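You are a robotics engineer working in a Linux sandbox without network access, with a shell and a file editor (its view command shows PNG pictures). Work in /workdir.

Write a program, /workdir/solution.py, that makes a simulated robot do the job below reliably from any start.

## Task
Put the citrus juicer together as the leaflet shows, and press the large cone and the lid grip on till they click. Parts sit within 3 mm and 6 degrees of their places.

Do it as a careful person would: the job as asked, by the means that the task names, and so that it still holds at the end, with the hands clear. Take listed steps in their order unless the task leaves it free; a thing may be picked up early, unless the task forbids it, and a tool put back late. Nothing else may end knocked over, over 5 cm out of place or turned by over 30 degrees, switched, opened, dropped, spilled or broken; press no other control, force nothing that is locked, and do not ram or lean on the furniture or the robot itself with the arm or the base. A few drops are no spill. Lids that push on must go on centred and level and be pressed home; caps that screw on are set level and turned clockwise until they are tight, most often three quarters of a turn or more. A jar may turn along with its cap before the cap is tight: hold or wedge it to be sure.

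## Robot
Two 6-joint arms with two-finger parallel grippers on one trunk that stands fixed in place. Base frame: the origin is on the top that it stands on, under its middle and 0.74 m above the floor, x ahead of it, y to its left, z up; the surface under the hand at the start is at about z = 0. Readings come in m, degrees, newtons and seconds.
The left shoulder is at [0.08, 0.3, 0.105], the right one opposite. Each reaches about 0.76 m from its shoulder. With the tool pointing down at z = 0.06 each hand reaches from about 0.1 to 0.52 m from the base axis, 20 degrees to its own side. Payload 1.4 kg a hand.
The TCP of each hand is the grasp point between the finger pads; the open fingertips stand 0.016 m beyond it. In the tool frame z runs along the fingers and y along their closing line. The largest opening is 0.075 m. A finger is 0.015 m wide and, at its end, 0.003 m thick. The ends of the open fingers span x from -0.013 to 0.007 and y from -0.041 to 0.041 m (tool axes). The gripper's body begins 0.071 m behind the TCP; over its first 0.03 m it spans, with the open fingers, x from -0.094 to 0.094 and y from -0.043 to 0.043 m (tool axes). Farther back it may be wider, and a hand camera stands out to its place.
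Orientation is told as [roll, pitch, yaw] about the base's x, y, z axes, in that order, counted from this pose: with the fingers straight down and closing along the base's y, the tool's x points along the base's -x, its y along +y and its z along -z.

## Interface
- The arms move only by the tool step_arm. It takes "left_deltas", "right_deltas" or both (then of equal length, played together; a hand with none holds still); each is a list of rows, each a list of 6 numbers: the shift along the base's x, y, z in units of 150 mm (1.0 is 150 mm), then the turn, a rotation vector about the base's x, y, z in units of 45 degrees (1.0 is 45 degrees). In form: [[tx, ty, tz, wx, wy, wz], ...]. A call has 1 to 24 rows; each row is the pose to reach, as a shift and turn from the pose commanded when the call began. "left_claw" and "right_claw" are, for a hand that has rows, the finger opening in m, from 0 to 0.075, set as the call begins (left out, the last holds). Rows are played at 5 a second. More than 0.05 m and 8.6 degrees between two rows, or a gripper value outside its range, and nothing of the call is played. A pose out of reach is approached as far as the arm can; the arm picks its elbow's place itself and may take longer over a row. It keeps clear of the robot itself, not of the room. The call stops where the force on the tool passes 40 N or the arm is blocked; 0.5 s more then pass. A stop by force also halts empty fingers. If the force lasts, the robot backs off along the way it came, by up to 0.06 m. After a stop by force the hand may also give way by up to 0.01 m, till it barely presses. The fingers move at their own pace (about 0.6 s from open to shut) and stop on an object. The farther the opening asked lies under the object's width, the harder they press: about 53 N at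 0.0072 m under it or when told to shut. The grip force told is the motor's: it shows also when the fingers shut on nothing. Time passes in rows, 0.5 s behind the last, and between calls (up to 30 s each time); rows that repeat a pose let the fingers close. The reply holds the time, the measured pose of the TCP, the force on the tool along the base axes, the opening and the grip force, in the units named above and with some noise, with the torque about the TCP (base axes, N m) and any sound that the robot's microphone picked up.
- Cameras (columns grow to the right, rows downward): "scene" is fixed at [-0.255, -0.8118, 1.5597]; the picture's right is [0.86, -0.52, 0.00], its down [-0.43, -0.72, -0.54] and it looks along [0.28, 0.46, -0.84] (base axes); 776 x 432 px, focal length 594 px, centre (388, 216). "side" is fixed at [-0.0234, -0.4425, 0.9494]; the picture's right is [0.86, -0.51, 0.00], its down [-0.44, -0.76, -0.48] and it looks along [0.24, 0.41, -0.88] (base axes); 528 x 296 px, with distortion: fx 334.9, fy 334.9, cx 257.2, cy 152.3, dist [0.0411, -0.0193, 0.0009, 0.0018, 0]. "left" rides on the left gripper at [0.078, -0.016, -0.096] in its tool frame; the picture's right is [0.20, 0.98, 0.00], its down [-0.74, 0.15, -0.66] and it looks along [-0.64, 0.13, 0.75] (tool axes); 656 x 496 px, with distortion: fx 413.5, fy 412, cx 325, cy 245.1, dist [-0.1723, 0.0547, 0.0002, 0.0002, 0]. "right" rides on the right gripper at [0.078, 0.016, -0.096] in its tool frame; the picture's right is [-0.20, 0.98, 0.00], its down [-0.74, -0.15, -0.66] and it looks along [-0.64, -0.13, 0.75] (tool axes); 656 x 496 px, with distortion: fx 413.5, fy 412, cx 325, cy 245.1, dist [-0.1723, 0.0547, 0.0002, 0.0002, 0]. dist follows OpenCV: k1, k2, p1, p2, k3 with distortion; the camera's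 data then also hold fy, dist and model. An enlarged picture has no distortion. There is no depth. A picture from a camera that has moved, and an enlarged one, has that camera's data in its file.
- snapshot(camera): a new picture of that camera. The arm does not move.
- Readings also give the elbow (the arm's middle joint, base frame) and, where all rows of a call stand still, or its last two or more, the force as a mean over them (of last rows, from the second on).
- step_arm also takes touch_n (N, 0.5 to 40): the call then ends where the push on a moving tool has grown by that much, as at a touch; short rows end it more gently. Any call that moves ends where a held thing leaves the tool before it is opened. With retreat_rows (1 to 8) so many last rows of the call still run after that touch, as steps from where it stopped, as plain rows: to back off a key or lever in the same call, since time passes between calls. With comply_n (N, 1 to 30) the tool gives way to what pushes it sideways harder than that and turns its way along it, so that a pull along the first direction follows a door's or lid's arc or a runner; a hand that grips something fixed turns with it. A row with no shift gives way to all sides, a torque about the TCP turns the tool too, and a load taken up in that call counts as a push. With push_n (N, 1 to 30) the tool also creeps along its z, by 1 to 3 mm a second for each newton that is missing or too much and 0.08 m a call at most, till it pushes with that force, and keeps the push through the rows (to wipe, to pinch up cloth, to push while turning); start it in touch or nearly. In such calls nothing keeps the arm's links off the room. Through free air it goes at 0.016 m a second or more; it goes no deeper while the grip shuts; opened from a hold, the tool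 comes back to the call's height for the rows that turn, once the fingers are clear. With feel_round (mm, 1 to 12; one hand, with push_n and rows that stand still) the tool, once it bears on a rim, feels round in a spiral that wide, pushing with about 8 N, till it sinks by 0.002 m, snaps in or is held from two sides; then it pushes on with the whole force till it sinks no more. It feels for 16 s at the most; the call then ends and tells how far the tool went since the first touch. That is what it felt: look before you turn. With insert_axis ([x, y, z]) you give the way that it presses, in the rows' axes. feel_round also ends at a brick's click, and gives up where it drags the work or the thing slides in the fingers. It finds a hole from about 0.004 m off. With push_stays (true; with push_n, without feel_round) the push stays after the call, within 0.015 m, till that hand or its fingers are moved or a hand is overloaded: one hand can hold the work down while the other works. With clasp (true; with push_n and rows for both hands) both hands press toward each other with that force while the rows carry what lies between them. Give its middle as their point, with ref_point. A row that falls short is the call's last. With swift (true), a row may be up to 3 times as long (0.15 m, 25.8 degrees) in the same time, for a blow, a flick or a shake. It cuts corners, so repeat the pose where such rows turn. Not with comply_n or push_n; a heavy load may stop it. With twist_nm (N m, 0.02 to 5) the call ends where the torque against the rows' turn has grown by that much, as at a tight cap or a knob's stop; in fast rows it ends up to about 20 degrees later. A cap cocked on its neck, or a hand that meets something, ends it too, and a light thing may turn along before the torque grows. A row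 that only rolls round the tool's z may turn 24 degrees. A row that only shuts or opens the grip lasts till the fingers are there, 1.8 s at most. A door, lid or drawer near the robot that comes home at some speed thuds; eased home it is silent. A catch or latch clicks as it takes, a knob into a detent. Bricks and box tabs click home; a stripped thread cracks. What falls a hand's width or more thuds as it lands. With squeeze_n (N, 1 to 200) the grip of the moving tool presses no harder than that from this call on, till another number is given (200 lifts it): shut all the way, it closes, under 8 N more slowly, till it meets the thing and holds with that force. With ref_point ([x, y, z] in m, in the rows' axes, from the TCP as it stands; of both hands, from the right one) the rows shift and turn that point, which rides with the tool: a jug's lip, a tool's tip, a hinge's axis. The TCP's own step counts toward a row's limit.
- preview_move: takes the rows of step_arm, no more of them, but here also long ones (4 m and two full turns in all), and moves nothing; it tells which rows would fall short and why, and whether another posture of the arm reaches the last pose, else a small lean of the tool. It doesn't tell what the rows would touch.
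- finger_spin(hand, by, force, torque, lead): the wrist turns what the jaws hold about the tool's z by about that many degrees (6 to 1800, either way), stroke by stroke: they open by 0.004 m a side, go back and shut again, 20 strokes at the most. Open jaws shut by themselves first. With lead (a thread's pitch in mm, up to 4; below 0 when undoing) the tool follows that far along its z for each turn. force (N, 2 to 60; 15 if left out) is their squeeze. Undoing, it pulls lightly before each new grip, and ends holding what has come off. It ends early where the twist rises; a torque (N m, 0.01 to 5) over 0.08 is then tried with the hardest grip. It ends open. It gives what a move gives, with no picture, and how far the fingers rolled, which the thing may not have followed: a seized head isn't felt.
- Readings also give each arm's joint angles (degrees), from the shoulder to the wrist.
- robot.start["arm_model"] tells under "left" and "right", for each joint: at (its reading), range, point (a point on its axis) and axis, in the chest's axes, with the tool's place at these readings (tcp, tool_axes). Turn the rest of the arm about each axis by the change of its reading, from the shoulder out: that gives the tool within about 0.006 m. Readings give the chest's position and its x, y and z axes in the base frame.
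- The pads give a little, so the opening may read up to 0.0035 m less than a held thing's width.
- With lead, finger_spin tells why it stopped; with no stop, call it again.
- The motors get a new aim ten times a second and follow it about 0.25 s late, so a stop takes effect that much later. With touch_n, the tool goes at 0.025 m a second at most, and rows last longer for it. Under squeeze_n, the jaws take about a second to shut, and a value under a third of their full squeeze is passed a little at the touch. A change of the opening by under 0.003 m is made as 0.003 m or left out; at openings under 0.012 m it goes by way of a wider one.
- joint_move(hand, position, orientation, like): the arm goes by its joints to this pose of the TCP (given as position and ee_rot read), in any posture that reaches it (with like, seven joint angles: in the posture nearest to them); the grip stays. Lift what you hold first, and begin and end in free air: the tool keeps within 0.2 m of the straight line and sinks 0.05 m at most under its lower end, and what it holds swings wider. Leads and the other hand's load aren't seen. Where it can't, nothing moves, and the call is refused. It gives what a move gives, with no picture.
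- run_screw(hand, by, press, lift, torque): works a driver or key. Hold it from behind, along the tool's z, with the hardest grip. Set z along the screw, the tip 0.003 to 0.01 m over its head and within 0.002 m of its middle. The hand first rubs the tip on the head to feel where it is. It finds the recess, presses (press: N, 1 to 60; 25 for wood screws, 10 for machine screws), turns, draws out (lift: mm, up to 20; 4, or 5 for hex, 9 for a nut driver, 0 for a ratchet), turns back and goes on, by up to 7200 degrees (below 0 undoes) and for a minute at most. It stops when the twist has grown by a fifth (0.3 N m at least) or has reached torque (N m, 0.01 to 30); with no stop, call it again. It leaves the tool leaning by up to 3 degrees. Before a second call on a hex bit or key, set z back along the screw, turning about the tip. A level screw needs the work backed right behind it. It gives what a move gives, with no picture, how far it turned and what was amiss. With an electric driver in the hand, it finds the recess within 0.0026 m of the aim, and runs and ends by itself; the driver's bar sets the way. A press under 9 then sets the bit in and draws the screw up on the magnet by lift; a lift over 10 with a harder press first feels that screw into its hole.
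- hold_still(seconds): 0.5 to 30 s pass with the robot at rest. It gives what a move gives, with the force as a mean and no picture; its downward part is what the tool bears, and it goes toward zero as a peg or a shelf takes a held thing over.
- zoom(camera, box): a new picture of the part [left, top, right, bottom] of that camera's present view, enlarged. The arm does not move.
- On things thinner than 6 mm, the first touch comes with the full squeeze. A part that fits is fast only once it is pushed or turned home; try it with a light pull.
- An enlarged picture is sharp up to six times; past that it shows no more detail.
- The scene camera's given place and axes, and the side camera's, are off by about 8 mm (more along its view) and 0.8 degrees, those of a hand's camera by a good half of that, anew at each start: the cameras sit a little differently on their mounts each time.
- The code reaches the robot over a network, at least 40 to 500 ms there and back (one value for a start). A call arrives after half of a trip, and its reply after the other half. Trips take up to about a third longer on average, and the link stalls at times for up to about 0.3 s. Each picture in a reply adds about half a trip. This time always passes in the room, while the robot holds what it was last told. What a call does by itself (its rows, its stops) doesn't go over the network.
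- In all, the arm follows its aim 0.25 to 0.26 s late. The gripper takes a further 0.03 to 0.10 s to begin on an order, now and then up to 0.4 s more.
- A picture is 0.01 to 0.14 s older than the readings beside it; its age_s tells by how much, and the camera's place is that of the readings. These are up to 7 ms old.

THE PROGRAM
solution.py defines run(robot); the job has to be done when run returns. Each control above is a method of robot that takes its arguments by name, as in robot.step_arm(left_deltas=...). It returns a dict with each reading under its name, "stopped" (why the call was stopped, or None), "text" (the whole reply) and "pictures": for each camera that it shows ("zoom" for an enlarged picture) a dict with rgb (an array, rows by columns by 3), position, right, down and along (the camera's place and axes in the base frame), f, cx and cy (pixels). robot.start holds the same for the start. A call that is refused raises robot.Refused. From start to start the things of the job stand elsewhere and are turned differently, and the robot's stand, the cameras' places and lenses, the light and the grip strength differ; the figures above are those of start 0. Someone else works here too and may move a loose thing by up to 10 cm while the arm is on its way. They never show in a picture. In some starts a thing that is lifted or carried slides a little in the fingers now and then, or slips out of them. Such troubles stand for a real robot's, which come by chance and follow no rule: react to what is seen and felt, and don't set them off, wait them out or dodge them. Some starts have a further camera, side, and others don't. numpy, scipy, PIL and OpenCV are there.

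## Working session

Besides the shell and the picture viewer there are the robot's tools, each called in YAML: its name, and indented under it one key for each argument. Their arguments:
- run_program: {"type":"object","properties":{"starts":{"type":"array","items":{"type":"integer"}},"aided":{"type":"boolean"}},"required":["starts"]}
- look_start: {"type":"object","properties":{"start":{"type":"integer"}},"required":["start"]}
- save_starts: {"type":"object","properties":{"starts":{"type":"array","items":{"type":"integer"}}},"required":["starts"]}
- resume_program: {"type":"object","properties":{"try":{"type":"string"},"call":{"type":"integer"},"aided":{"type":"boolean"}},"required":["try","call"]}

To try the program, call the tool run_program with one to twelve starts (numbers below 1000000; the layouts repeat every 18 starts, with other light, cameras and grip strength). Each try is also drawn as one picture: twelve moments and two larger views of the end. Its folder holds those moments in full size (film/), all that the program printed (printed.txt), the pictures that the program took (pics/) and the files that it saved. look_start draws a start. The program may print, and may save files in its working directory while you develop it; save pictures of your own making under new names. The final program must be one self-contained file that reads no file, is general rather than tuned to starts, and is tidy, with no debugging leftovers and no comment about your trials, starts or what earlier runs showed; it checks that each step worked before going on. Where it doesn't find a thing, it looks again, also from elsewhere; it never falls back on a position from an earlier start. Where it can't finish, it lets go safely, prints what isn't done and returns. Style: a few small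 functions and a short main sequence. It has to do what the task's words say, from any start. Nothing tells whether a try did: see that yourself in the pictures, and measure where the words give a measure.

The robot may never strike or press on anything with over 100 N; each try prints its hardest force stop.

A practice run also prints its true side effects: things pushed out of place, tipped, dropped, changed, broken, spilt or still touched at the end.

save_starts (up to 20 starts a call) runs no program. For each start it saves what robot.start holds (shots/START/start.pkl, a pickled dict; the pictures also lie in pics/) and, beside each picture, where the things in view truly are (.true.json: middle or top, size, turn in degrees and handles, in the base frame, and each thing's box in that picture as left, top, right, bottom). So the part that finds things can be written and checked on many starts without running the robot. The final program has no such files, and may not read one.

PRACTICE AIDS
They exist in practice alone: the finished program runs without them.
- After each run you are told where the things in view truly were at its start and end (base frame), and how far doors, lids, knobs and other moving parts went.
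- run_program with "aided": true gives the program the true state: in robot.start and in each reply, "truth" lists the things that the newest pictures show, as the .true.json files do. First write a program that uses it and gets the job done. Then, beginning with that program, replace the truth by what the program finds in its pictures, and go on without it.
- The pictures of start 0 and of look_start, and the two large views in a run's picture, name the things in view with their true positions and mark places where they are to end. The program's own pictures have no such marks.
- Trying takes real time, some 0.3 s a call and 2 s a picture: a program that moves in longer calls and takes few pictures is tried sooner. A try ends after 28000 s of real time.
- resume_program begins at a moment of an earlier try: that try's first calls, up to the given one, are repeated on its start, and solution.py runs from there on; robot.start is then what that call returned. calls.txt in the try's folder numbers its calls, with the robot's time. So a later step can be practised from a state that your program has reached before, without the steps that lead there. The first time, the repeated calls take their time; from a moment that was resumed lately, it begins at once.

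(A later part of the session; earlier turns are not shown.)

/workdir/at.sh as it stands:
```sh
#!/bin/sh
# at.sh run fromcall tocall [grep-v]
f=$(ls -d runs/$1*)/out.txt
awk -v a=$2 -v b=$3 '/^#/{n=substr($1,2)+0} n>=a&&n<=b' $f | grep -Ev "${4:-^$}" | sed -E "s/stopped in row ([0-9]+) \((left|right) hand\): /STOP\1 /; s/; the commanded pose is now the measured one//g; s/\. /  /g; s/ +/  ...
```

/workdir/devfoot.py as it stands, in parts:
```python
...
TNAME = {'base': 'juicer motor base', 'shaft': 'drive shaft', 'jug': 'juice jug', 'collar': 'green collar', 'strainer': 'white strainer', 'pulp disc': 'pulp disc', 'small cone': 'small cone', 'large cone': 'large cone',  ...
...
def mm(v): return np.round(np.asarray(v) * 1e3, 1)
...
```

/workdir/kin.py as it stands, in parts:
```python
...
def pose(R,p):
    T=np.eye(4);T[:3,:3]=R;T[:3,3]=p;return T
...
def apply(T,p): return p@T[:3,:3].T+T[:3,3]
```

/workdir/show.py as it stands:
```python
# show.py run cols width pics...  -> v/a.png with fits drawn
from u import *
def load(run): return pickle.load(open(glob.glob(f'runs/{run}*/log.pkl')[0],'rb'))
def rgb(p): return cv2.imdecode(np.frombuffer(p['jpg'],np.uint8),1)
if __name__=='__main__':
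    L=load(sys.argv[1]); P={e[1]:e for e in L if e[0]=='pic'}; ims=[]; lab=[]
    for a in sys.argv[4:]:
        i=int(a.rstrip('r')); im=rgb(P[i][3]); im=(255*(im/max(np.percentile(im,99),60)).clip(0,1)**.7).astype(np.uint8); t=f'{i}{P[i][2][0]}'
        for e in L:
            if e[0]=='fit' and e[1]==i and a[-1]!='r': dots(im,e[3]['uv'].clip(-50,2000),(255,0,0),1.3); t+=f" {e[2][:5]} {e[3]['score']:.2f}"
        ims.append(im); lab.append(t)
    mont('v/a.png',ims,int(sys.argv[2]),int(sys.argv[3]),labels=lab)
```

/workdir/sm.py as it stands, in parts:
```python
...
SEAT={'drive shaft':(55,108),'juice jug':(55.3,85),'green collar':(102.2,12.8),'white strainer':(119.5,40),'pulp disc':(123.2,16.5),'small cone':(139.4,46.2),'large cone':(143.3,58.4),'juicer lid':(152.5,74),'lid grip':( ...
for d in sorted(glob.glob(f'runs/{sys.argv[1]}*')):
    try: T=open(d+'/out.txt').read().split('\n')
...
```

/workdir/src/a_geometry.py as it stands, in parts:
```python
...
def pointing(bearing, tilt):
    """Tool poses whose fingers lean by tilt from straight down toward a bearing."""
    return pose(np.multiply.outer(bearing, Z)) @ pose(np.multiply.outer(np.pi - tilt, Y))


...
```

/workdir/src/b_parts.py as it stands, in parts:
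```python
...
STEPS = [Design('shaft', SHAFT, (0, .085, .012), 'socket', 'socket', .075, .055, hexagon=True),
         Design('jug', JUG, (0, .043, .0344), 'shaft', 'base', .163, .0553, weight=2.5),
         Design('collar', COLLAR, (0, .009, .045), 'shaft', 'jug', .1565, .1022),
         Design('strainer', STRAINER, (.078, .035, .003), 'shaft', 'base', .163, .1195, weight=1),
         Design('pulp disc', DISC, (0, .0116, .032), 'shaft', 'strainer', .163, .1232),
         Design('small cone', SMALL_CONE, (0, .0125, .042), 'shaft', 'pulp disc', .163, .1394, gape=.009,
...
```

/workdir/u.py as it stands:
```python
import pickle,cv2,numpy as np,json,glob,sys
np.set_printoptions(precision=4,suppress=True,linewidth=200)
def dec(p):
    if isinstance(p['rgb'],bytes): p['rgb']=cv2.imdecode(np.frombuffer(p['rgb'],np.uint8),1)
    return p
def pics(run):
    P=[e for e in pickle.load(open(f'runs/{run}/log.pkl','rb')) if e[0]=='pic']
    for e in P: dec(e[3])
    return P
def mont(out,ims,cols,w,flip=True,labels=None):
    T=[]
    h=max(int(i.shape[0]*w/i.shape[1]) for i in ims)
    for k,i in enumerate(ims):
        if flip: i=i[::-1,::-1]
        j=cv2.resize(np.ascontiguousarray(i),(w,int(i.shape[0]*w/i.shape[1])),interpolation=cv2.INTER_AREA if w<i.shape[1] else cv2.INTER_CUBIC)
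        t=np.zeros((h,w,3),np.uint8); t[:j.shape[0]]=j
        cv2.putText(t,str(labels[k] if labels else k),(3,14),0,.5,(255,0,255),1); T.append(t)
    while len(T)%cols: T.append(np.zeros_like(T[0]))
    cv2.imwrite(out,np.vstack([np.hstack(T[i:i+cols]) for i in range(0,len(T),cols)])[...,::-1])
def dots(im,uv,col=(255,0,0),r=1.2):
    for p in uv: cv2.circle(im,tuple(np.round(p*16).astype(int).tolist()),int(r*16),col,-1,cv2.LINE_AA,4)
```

```bash
cd /workdir; python sm.py 022; ls -la --time-style=full-iso runs/022*/out.txt | awk '{print $7,$9}'; grep -c SURPRISE runs/022*/out.txt
```

```text
022_start36 #544 t1107 
   !#43 the jug is not where it was
   | shaft l v 0.3 0.2 | jug l 0.2 v 0.6 0.6 | collar l v 0.4 0.4 | strainer r 
   !#238 the strainer slipped out
   | strainer r v 1.4 0.7 | pulp disc l v 1.6 0.5 | small cone r v~~~~ 0.4 0.4 | large cone l 0.3 v P *snap#440 | lid r v 1.0 1.7 | lid grip r 0.3 v P *snap#535
022_start37 #543 t1236 | shaft r v 1.1 0.3 | jug l 0.8 v 0.8 0.9 | collar l v 0.4 0.6 | strainer r v 2.9 0.7 | pulp disc l v 1.2 0.8 | small cone r v~~~ 0.7 0.4 | large cone l 0.8 v P *snap#389 | lid r v 0.8 0.2 | lid grip r REGRASP lay 
   !#471 the lid grip is not where it was
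   
   !#484 the lid grip is not where it was
   
   !#497 the lid grip is not where it was
   | lid grip r REGRASP lay 
   !#539 giving up
  
022_start39 #458 t966 | shaft r v 0.2 0.2 | jug l 0.3 v 22.2 v 22.0 v 1.1 1.9 | collar l 
   !#182 the collar is not where it was
   
   !#252 the collar is nowhere to be seen
   
   !#320 the collar is nowhere to be seen
   
   !#388 the collar is nowhere to be seen
   
   !#456 the collar is nowhere to be seen
   
   !#456 giving up
  
022_start44 #526 t1046 | shaft r v 0.3 0.3 | jug l 0.2 v 0.5 1.0 | collar r v 0.1 0.2 | strainer r 
   !#195 the juicer is not where it was
   lay | strainer r 
   !#224 the juicer is not where it was
   lay | strainer r v 2.5 0.7 | pulp disc l v 1.0 0.9 | small cone r v 0.2 0.2 | large cone l 0.1 v P *snap#425 | lid r v 0.5 3.0 | lid grip r 0.7 v P *snap#516
022_start50 #480 t1077 | shaft l v 0.2 0.1 | jug l 0.2 v 0.9 0.9 | collar l v 0.3 0.2 | strainer l v 1.9 0.3 | pulp disc l v 0.3 0.4 | small cone l v~~ 0.6 0.3 | large cone l 0.7 v P *snap#367 | lid l v 2.0 0.7 | lid grip l 0.4 v P *snap#471
022_start52 #502 t1012 | shaft l v 0.1 0.2 | jug l 0.3 v 0.4 1.0 | collar l v 0.3 0.2 | strainer r v 3.0 1.0 | pulp disc l v 0.4 0.4 | small cone l v~~~~~~~~~ 1.0 0.1 | large cone l 0.8 v P *snap#399 | lid l v 0.5 0.7 | lid grip r 1.0 v P *snap#493
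01:52:29.384835807 runs/022_start36/out.txt
01:53:15.732726148 runs/022_start37/out.txt
01:38:54.879333238 runs/022_start39/out.txt
01:49:25.752316393 runs/022_start44/out.txt
01:51:30.132740587 runs/022_start50/out.txt
01:51:05.560844591 runs/022_start52/out.txt
runs/022_start36/out.txt:3
runs/022_start37/out.txt:1
runs/022_start39/out.txt:0
runs/022_start44/out.txt:3
runs/022_start50/out.txt:1
runs/022_start52/out.txt:0
```

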